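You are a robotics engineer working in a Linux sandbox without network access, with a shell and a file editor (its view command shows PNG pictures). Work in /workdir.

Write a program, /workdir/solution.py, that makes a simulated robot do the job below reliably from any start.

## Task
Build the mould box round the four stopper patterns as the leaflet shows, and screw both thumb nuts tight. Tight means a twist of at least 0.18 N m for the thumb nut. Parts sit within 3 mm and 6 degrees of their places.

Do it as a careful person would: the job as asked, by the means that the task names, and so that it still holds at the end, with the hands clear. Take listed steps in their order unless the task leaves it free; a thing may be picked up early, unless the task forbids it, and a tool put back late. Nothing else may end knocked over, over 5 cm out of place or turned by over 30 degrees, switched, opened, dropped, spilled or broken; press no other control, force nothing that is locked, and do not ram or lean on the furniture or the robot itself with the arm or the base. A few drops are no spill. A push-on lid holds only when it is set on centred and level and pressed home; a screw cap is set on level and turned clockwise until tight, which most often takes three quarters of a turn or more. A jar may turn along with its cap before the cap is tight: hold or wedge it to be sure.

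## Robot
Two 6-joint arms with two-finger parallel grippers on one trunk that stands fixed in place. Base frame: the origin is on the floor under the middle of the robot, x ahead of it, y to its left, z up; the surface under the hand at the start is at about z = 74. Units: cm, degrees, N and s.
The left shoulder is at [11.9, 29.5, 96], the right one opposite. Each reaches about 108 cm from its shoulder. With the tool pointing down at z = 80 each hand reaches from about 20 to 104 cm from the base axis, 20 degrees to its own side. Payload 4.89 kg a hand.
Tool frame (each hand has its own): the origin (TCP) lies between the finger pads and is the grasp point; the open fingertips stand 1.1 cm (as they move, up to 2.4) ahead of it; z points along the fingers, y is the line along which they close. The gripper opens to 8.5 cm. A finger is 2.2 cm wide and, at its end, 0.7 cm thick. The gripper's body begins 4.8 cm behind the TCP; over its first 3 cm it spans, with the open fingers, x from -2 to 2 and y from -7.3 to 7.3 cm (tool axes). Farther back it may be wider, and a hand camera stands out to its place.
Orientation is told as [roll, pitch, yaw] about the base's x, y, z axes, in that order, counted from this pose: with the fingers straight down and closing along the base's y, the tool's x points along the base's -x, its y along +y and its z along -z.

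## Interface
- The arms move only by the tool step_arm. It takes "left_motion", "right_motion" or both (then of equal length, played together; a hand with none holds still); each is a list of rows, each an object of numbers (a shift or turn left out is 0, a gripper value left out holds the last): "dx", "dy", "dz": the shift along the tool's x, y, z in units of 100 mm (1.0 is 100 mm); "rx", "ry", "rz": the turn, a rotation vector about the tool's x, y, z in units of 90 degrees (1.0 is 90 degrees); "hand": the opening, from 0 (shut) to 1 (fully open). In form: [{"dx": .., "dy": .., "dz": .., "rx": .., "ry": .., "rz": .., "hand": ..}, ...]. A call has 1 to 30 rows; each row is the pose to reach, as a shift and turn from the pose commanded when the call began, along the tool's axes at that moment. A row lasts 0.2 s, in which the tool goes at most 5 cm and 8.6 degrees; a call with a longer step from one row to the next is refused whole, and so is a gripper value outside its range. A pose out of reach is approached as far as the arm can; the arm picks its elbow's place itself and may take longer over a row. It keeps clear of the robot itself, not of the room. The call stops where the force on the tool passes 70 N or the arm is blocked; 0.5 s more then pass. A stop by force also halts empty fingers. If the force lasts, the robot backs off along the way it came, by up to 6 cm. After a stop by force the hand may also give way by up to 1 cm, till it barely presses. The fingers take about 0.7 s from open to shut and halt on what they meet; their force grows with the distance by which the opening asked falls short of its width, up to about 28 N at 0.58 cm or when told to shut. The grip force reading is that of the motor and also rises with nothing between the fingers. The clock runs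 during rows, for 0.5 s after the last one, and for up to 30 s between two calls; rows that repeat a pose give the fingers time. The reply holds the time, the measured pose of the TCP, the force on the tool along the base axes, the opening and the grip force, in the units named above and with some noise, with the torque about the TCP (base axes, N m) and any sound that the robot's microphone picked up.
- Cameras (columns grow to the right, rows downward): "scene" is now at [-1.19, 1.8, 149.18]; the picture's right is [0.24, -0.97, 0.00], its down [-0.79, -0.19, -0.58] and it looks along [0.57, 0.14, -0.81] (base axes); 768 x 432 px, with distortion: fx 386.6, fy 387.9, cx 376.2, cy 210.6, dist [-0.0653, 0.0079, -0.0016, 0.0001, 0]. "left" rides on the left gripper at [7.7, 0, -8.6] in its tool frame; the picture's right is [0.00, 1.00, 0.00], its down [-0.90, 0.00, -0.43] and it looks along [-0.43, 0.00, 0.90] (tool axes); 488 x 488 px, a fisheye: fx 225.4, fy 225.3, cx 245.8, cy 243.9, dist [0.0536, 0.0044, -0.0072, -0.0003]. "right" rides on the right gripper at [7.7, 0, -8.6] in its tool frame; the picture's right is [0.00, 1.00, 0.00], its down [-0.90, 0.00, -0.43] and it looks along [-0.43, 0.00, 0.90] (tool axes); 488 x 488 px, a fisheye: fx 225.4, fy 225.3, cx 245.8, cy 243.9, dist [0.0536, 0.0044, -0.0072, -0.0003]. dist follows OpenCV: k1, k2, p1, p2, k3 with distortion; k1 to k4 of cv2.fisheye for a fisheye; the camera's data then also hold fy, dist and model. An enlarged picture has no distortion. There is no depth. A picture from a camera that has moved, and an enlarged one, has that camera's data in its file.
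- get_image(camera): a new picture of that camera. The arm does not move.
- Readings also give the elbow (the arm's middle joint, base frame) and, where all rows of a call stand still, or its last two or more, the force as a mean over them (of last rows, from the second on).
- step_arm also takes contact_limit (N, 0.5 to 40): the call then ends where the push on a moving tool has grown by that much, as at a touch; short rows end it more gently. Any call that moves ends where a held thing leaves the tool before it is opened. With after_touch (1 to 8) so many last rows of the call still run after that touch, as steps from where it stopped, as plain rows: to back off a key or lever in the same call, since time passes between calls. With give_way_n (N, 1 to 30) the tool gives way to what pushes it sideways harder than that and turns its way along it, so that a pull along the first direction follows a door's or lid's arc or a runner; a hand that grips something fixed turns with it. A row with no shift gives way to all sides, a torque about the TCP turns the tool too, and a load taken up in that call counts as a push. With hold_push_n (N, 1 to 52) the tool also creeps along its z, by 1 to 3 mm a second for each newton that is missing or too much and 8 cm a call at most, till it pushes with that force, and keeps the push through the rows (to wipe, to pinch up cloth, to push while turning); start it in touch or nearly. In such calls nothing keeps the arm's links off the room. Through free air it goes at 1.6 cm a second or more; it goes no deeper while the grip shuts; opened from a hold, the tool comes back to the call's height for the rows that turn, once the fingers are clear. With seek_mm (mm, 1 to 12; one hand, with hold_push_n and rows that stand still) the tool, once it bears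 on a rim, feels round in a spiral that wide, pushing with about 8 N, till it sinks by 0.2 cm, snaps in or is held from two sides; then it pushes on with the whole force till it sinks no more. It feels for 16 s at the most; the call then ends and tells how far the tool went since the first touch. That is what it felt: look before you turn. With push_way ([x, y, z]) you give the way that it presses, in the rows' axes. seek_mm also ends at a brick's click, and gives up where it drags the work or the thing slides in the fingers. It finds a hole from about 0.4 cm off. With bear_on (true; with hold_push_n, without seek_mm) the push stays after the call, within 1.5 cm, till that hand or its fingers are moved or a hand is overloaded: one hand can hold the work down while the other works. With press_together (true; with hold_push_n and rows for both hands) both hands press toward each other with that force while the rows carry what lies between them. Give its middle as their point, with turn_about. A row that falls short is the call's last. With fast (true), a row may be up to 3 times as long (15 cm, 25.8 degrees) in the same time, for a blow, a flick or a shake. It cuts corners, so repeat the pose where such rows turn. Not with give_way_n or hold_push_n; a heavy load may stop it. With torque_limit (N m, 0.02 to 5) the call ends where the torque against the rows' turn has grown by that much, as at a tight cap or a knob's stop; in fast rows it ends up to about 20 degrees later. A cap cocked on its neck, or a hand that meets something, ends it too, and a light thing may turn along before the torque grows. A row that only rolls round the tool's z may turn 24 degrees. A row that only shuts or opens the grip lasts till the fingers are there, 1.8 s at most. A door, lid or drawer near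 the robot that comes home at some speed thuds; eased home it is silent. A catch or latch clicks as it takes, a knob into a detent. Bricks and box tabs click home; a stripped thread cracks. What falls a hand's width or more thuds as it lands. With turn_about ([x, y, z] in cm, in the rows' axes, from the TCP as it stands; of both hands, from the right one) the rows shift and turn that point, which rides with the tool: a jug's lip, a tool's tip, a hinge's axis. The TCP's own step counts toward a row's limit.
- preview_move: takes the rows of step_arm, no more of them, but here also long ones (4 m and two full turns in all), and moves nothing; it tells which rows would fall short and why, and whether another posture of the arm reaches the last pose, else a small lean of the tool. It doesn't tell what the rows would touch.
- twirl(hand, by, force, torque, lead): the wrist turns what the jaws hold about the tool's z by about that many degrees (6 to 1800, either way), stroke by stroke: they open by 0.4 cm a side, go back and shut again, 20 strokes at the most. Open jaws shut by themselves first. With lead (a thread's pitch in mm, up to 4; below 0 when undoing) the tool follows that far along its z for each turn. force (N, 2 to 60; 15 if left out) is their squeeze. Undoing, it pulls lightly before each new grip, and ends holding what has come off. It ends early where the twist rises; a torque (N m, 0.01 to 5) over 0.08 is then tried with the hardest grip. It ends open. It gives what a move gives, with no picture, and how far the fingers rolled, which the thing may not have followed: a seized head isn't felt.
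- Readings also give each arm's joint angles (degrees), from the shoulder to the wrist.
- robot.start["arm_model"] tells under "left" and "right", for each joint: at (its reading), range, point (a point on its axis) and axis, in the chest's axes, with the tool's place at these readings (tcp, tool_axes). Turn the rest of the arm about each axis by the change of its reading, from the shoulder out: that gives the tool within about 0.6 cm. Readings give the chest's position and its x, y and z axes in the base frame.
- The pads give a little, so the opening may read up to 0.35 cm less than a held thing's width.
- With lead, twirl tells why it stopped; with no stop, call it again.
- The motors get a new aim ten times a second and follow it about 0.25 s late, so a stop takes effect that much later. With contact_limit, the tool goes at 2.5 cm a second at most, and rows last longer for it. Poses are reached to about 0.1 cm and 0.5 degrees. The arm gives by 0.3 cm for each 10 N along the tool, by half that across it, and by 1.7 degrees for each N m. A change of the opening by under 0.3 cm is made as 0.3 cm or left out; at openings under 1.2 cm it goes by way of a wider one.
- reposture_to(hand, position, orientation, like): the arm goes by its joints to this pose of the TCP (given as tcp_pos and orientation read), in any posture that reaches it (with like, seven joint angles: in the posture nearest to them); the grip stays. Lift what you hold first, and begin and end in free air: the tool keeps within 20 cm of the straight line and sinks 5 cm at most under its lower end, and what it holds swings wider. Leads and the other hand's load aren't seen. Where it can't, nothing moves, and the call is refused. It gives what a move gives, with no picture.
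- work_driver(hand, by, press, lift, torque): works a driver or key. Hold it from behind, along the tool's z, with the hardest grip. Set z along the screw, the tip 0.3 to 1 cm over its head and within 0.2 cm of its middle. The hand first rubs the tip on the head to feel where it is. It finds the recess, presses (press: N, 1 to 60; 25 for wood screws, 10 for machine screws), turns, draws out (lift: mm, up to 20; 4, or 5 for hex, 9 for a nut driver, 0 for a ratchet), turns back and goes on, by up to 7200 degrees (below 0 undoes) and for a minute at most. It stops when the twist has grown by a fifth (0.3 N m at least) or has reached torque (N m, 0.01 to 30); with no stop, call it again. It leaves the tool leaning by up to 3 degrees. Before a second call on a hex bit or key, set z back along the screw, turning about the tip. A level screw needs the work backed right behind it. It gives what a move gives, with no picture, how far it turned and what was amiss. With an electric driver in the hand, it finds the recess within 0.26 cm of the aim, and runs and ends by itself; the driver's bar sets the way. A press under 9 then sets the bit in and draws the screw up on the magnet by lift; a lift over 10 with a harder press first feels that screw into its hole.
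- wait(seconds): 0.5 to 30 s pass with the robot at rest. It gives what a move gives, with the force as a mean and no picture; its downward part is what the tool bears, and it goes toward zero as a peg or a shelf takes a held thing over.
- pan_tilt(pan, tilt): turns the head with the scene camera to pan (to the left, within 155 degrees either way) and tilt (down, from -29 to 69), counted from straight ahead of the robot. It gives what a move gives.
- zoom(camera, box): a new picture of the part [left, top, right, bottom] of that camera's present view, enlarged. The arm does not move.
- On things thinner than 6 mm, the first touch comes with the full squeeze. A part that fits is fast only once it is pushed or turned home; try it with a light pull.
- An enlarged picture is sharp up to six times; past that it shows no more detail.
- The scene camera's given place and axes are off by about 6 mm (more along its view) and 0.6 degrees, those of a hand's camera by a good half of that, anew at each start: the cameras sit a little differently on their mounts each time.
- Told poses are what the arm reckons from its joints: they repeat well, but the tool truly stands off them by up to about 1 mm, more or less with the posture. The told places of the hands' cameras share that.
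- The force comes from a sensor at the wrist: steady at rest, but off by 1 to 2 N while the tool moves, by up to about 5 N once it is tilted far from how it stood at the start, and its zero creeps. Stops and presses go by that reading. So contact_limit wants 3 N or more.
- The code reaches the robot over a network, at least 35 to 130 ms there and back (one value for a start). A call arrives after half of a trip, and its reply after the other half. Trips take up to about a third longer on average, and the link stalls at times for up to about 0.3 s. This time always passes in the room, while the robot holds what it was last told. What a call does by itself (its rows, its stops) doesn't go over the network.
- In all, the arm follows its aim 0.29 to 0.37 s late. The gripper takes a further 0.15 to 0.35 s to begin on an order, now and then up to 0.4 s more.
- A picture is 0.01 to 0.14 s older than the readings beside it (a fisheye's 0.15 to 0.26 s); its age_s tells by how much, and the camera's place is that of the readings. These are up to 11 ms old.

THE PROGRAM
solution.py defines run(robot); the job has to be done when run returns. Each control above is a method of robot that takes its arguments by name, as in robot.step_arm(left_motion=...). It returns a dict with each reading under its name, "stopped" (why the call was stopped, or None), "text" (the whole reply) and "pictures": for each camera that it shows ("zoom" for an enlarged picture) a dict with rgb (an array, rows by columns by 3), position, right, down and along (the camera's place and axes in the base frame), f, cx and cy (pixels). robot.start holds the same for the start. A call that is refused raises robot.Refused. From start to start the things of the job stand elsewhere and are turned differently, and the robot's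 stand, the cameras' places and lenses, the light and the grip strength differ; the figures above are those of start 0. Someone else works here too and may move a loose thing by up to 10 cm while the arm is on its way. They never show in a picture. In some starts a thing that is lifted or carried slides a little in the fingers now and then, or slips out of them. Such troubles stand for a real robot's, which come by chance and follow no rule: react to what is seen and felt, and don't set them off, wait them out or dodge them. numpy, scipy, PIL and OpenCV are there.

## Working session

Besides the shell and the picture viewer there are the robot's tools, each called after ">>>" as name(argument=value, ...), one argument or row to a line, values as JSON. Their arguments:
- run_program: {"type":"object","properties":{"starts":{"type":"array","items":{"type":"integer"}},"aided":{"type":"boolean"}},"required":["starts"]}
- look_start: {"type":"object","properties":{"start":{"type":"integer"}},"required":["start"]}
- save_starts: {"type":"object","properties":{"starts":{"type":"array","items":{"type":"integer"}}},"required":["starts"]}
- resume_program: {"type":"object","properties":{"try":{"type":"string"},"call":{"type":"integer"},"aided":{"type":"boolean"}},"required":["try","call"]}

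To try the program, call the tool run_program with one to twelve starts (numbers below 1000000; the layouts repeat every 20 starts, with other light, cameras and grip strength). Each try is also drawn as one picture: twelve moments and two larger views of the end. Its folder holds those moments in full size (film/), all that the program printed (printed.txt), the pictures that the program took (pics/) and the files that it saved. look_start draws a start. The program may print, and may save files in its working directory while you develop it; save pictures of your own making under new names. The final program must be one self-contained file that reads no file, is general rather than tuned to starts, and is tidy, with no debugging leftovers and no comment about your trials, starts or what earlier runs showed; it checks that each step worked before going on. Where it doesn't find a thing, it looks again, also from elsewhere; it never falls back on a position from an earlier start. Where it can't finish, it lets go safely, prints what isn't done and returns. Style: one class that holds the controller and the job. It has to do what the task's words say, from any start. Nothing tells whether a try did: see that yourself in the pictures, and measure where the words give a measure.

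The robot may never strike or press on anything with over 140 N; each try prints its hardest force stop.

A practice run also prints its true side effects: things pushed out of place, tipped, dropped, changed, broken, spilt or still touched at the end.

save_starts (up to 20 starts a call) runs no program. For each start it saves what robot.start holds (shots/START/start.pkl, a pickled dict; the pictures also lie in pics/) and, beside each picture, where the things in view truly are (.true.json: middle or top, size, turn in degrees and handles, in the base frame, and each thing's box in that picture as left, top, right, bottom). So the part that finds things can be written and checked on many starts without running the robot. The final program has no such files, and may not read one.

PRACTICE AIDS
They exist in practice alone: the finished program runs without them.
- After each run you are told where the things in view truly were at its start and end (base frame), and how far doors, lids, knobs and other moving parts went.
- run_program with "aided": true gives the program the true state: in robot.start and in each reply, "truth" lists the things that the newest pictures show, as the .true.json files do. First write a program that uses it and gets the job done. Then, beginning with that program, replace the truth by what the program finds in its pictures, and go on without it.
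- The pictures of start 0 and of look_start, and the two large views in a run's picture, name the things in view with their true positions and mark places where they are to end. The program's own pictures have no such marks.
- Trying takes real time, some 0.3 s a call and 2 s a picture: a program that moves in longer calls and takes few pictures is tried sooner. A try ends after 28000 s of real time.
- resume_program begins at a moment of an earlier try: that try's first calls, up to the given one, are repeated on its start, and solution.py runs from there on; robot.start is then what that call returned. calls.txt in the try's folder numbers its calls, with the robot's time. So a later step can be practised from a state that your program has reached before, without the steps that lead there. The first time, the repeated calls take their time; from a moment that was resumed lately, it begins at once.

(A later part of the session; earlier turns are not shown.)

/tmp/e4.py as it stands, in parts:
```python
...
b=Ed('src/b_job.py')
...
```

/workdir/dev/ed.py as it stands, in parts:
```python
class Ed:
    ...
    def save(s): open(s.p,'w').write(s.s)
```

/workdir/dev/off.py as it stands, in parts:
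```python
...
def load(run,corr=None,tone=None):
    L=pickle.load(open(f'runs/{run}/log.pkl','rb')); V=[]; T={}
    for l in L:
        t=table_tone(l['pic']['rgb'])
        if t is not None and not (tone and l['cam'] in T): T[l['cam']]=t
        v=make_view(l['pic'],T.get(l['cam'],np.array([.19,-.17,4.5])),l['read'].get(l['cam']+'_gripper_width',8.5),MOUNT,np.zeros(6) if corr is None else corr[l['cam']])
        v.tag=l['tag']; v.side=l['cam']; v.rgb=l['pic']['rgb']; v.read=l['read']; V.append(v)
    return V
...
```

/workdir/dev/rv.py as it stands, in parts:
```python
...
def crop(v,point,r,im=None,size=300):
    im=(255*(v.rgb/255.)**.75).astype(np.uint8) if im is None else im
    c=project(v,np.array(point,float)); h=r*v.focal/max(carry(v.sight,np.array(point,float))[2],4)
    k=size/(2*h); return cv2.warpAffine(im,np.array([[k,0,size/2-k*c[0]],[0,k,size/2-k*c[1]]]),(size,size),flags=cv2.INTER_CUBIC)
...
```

```bash
cd /workdir && cat > dev/ends.py <<'EOF'
import sys,glob,json,numpy as np
from PIL import Image,ImageDraw
runs=sorted(glob.glob(f'runs/{sys.argv[1]}_*')); S=300
W=Image.new('RGB',(5*S,S*2*((len(runs)+4)//5)))
for i,d in enumerate(runs):
    z=sorted(glob.glob(d+'/pics/*_zoom.png'),key=lambda p:int(p.split('/')[-1].split('_')[0]))
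    a=Image.open(z[-1]).convert('RGB').resize((S,S)); b=Image.open(sorted(glob.glob(d+'/film/*.png'))[-1]).convert('RGB')
    w,h=b.size; b=b.crop((int(w*.27),int(h*.1),int(w*.27)+int(h*.75),int(h*.85))).resize((S,S),Image.LANCZOS)
    ImageDraw.Draw(a).text((4,4),d.split('/')[-1],fill=(255,255,0))
    W.paste(a,(i%5*S,i//5*2*S)); W.paste(b,(i%5*S,(i//5*2+1)*S))
    print(d,len(z),'pictures; twirls',sum('twirl' in l for l in open(d+'/calls.txt')))
W.save('view/a.png')
EOF
python dev/ends.py 030; cat runs/030_start8000/pics/742_zoom.json; ls runs/030_start8000/pics | head -20
```

```text
runs/030_start8000 234 pictures; twirls 7
runs/030_start8001 217 pictures; twirls 7
runs/030_start8002 247 pictures; twirls 7
runs/030_start8003 232 pictures; twirls 7
runs/030_start8004 209 pictures; twirls 7
runs/030_start8005 233 pictures; twirls 7
runs/030_start8006 209 pictures; twirls 7
runs/030_start8007 203 pictures; twirls 7
runs/030_start8008 204 pictures; twirls 7
runs/030_start8009 223 pictures; twirls 7
{"position": [44.51, 18.15, 101.44], "right": [0.4862, 0.8739, 0.0058], "down": [0.7885, -0.4416, 0.4282], "along": [0.3768, -0.2036, -0.9037], "f": 942.9, "cx": 247.4, "cy": 279.2, "age_s": 0.19}000_left.json
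000_left.png
000_right.json
000_right.png
000_scene.json
000_scene.png
005_zoom.json
005_zoom.png
007_zoom.json
007_zoom.png
010_zoom.json
010_zoom.png
012_zoom.json
012_zoom.png
014_zoom.json
014_zoom.png
017_zoom.json
017_zoom.png
019_zoom.json
019_zoom.png
```

View /workdir/view/a.png

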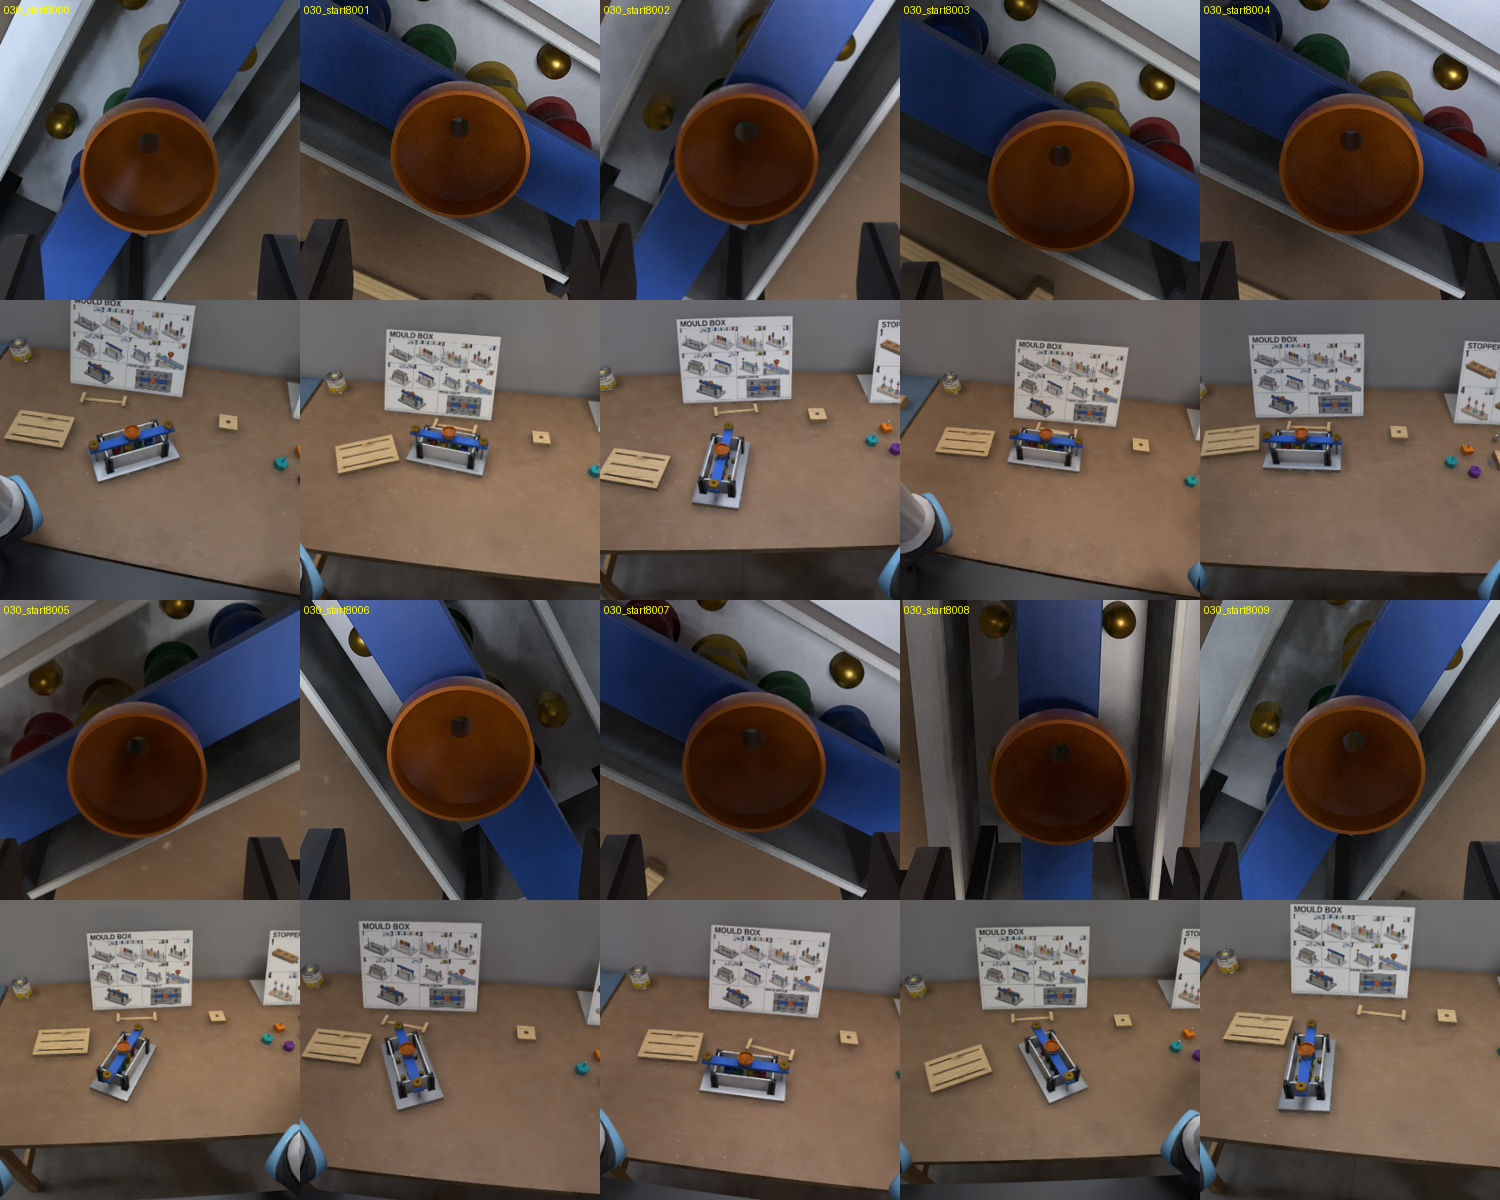

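```bash
cd /workdir && cat > dev/searches.py <<'EOF'
"""the searches of a final-build run, from the cameras of its pictures; draws the pictures before and in each"""
import sys,glob,json,numpy as np
from PIL import Image,ImageDraw
rows=[]
for d in sorted(glob.glob(f'runs/{sys.argv[1]}_*')):
    z=sorted(glob.glob(d+'/pics/*_zoom.json'),key=lambda p:int(p.split('/')[-1].split('_')[0]))
    J=[json.load(open(p)) for p in z]; calls=[l.split() for l in open(d+'/calls.txt') if l.strip().endswith('zoom')]
    at=[i for i,j in enumerate(J) if i>=40 and 106.5<j['position'][2]<113.5]
    groups=[]
    for i in at:
        if groups and i==groups[-1][-1]+1: groups[-1].append(i)
        else: groups.append([i])
    groups=[g for g in groups if len(g)>=4]
    print(d,[(g[0],len(g),'call',calls[g[0]][0],calls[g[0]][1]) for g in groups])
    for g in groups: rows.append((d,[z[i].replace('.json','.png') for i in (g[0]-4,g[0]-3,g[0]-2,g[0]-1,g[-1],g[-1]+1)],g[0]))
S=230
for part in range(0,len(rows),6):
    W=Image.new('RGB',(6*S,S*len(rows[part:part+6])))
    for r,(d,ps,n) in enumerate(rows[part:part+6]):
        for c,p in enumerate(ps):
            a=Image.open(p).convert('RGB').resize((S,S),Image.LANCZOS); ImageDraw.Draw(a).text((3,3),d[-4:]+' '+p.split('/')[-1][:3],fill=(255,255,0)); W.paste(a,(c*S,r*S))
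    W.save('view/s%d.png'%(part//6))
print(len(rows))
EOF
python dev/searches.py 030
cat > /tmp/ends.py <<'EOF'
import numpy as np
E={8001:((72.4,8.0,-98),[(73.2,13.0),(72.7,9.6),(72.2,6.2),(71.7,2.9)],[(74.6,4.3),(70.2,11.7),(69.2,5.0)],[(77.9,15.8),(75.3,-1.0),(67.0,.2),(69.6,17.0)],[(76.6,7.3),(68.3,8.5),(73.8,16.4),(71.3,-.5)]),
8002:((58.6,4.8,-9),[(53.6,5.7),(56.9,5.1),(60.3,4.5),(63.6,4.0)],[(55.7,8.0),(62.4,6.9),(54.9,2.7),(61.6,1.6)],[(67.7,7.6),(50.9,10.3),(49.6,2.0),(66.3,-.7)],[(59.4,8.9),(58.0,.7),(67.0,3.3)]),
8003:((59.5,10.8,-90),[(59.6,15.9),(59.5,12.5),(59.6,9.1),(59.6,5.6)],[(56.8,7.4),(62.2,7.4),(56.8,14.2),(62.2,14.2)],[(63.8,2.3),(63.7,19.3),(55.4,2.3),(55.3,19.3)],[(63.8,10.7),(55.4,10.8),(59.6,2.3)]),
8004:((66.9,14.5,-90),[(66.9,19.6),(66.9,16.3),(67.0,12.8),(66.9,9.4)],[(64.2,11.1),(64.2,18.0),(69.6,11.1)],[(71.2,23.0),(62.8,6.0),(62.7,23.0),(71.2,6.0)],[(71.2,14.5),(62.8,14.5),(67.0,23.0),(67.0,6.1)]),
8005:((60.4,3.5,154),[(64.9,1.3),(61.9,2.8),(58.9,4.3),(55.8,5.7)],[(56.1,2.6),(58.6,7.4),(64.7,4.5),(62.2,-.4)],[(69.9,3.5),(66.2,-4.0),(54.6,11.1),(50.9,3.5)],[(62.3,7.3),(58.6,-.3),(52.7,7.4)]),
8006:((55.0,17.6,-156),[(59.6,19.6),(56.5,18.2),(53.4,16.8),(50.3,15.4)],[(57.0,21.5),(50.8,18.7),(59.2,16.4),(52.9,13.7)],[(61.0,24.9),(45.5,18.0),(49.0,10.3),(64.4,17.2)],[(53.3,21.4),(56.7,13.7),(47.3,14.1)]),
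8007:((52.2,5.5,89),[(52.1,.3),(52.2,3.7),(52.3,7.1),(52.3,10.5)],[(54.9,2.0),(55.0,8.8),(49.6,8.9),(49.4,2.1)],[(48.2,14.1),(47.9,-2.9),(56.3,-3.1),(56.6,13.9)],[(56.5,5.4),(48.0,5.6),(52.1,-3.0)]),
8008:((54.0,-5.3,-157),[(58.7,-3.3),(55.6,-4.7),(52.5,-6.0),(49.3,-7.3)],[(49.9,-4.2),(56.1,-1.5),(58.2,-6.4),(52.0,-9.1)],[(47.8,-12.5),(60.2,1.9),(63.5,-5.8),(44.6,-4.7)],[(55.6,-9.1),(52.4,-1.4),(61.9,-1.9)]),
8009:((56.0,17.4,4),[(50.8,17.1),(54.2,17.3),(57.6,17.5),(61.0,17.7)],[(52.7,14.5),(52.4,19.9),(59.2,20.3),(59.5,14.9)],[(64.7,13.8),(47.7,12.7),(64.2,22.1),(47.2,21.1)],[(56.3,13.2),(55.8,21.6),(47.5,16.8)])}
for s,((x,y,a),pat,dom,post,wall) in E.items():
    a=np.radians(a); R=np.array([[np.cos(a),np.sin(a)],[-np.sin(a),np.cos(a)]]); L=lambda P:(np.array(P)-(x,y))@R.T
    print(s,'patterns %.2f'%np.linalg.norm(L(pat)-[(-5.1,0),(-1.7,0),(1.7,0),(5.1,0)],axis=1).max(),'domes %.2f'%np.linalg.norm(abs(L(dom))-(3.4,2.72),axis=1).max(),
     'posts %.2f'%np.linalg.norm(abs(L(post))-(8.5,4.2),axis=1).max(),'walls %.2f'%max(min(np.linalg.norm(abs(p)-q) for q in ((0,4.2),(8.5,0))) for p in L(wall)))
EOF
python /tmp/ends.py
```

```text
runs/030_start8000 [(137, 8, 'call', '383', '659.7')]
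runs/030_start8001 [(101, 5, 'call', '266', '475.4')]
runs/030_start8002 [(43, 8, 'call', '98', '172.7'), (216, 8, 'call', '627', '1267.0')]
runs/030_start8003 [(90, 8, 'call', '238', '410.0'), (189, 8, 'call', '533', '933.7')]
runs/030_start8004 []
runs/030_start8005 [(66, 8, 'call', '165', '284.1'), (146, 8, 'call', '400', '695.9')]
runs/030_start8006 []
runs/030_start8007 []
runs/030_start8008 []
runs/030_start8009 [(129, 8, 'call', '356', '616.0'), (144, 8, 'call', '399', '714.6')]
10
8001 patterns 0.12 domes 0.05 posts 0.18 walls 0.22
8002 patterns 0.11 domes 0.10 posts 0.06 walls 0.17
8003 patterns 0.14 domes 0.02 posts 0.10 walls 0.14
8004 patterns 0.10 domes 0.10 posts 0.10 walls 0.14
8005 patterns 0.09 domes 0.07 posts 0.10 walls 0.18
8006 patterns 0.13 domes 0.11 posts 0.08 walls 0.08
8007 patterns 0.12 domes 0.08 posts 0.06 walls 0.10
8008 patterns 0.07 domes 0.12 posts 0.09 walls 0.11
8009 patterns 0.13 domes 0.11 posts 0.14 walls 0.09
```

View /workdir/view/s0.png

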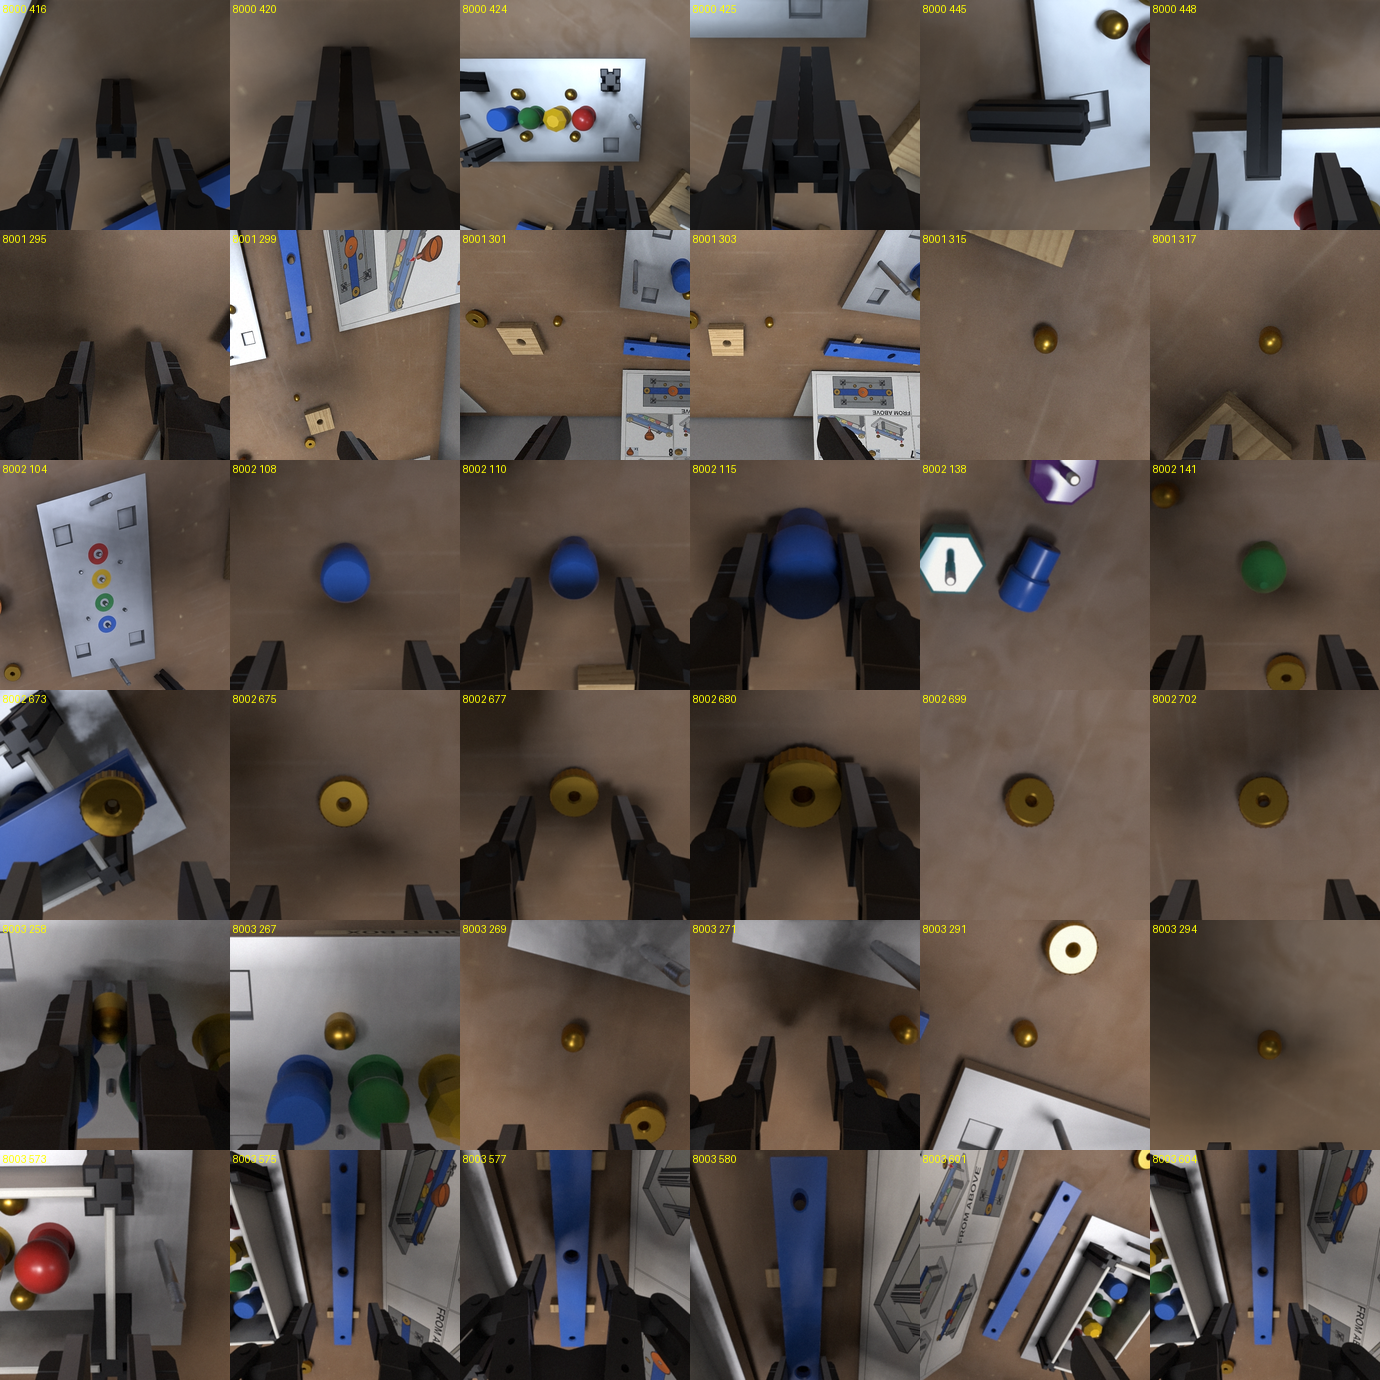

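View /workdir/view/s1.png

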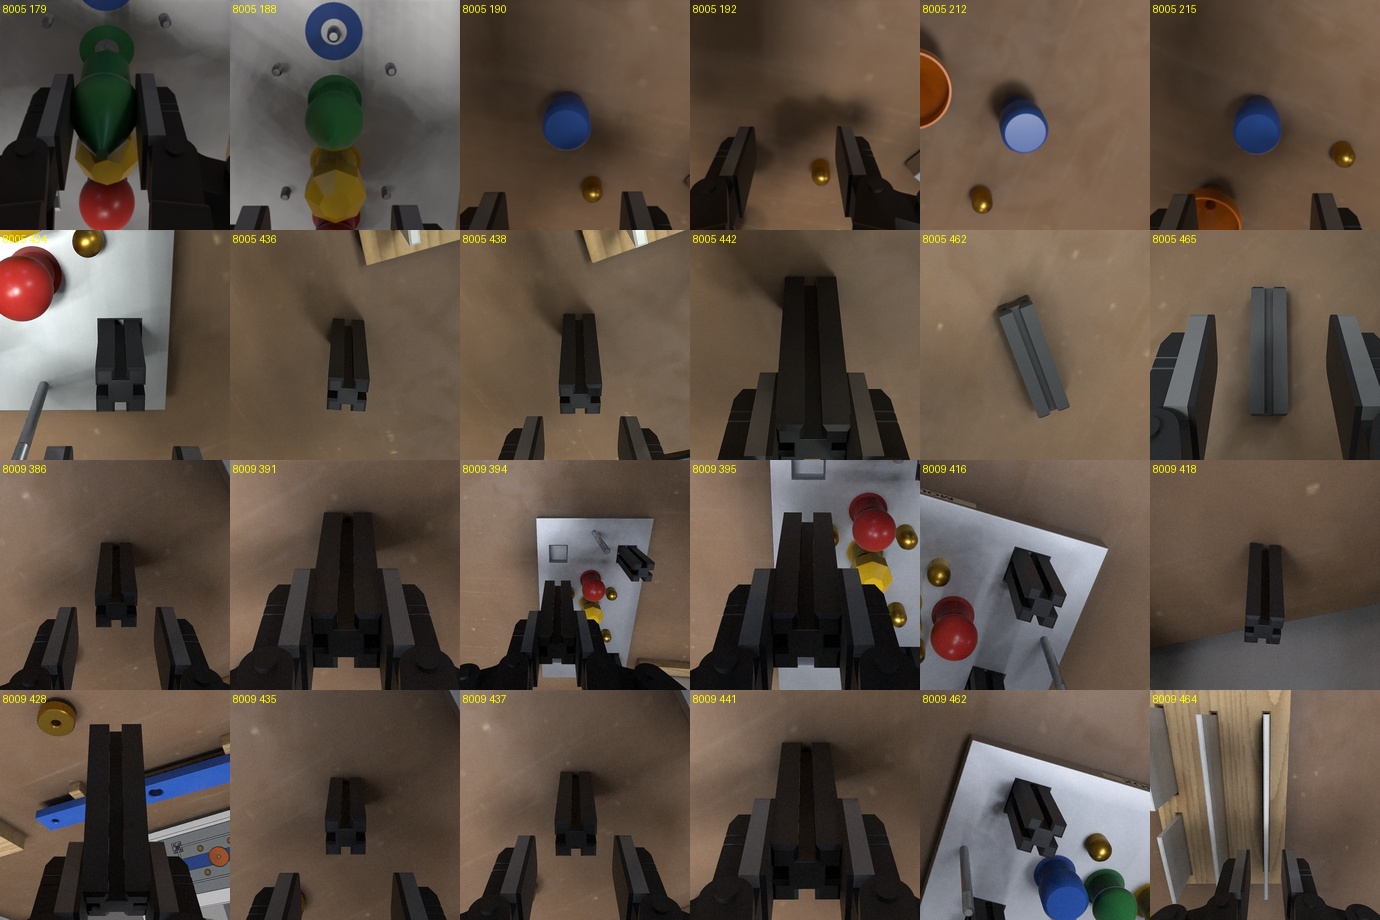

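```bash
cd /workdir && sed -n '345,357p;388,418p' runs/030_start8009/calls.txt | paste - - - -; python - <<'EOF'
import glob,json
from PIL import Image,ImageDraw
z=[p for p in sorted(glob.glob('runs/030_start8009/pics/*_zoom.png')) if 394<=int(p.split('/')[-1][:3])<=464]
S=230; W=Image.new('RGB',(6*S,S*((len(z)+5)//6)))
for i,p in enumerate(z):
    a=Image.open(p).convert('RGB').resize((S,S),Image.LANCZOS); ImageDraw.Draw(a).text((3,3),p.split('/')[-1][:3],fill=(255,255,0)); W.paste(a,(i%6*S,i//6*S))
W.save('view/a.png'); print(len(z))
EOF
```

```text
345 597.6 s step_arm	346 599.0 s step_arm	347 599.2 s zoom	348 601.3 s step_arm
349 604.6 s step_arm	350 604.8 s zoom	351 604.9 s zoom	352 605.9 s step_arm
353 609.1 s step_arm	354 610.1 s step_arm	355 615.9 s step_arm	356 616.0 s zoom
357 620.6 s step_arm	388 696.9 s step_arm	389 697.0 s zoom	390 699.6 s step_arm
391 699.7 s zoom	392 701.5 s step_arm	393 703.4 s step_arm	394 704.8 s step_arm
395 704.9 s zoom	396 706.9 s step_arm	397 709.9 s step_arm	398 714.5 s step_arm
399 714.6 s zoom	400 719.2 s step_arm	401 719.3 s zoom	402 721.9 s step_arm
403 722.0 s zoom	404 726.6 s step_arm	405 726.7 s zoom	406 735.2 s step_arm
407 738.4 s step_arm	408 738.4 s zoom	409 743.0 s step_arm	410 743.1 s zoom
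411 745.7 s step_arm	412 745.8 s zoom	413 750.4 s step_arm	414 750.5 s zoom
415 757.2 s step_arm	416 757.3 s zoom	417 760.1 s step_arm	418 760.1 s zoom
26
```

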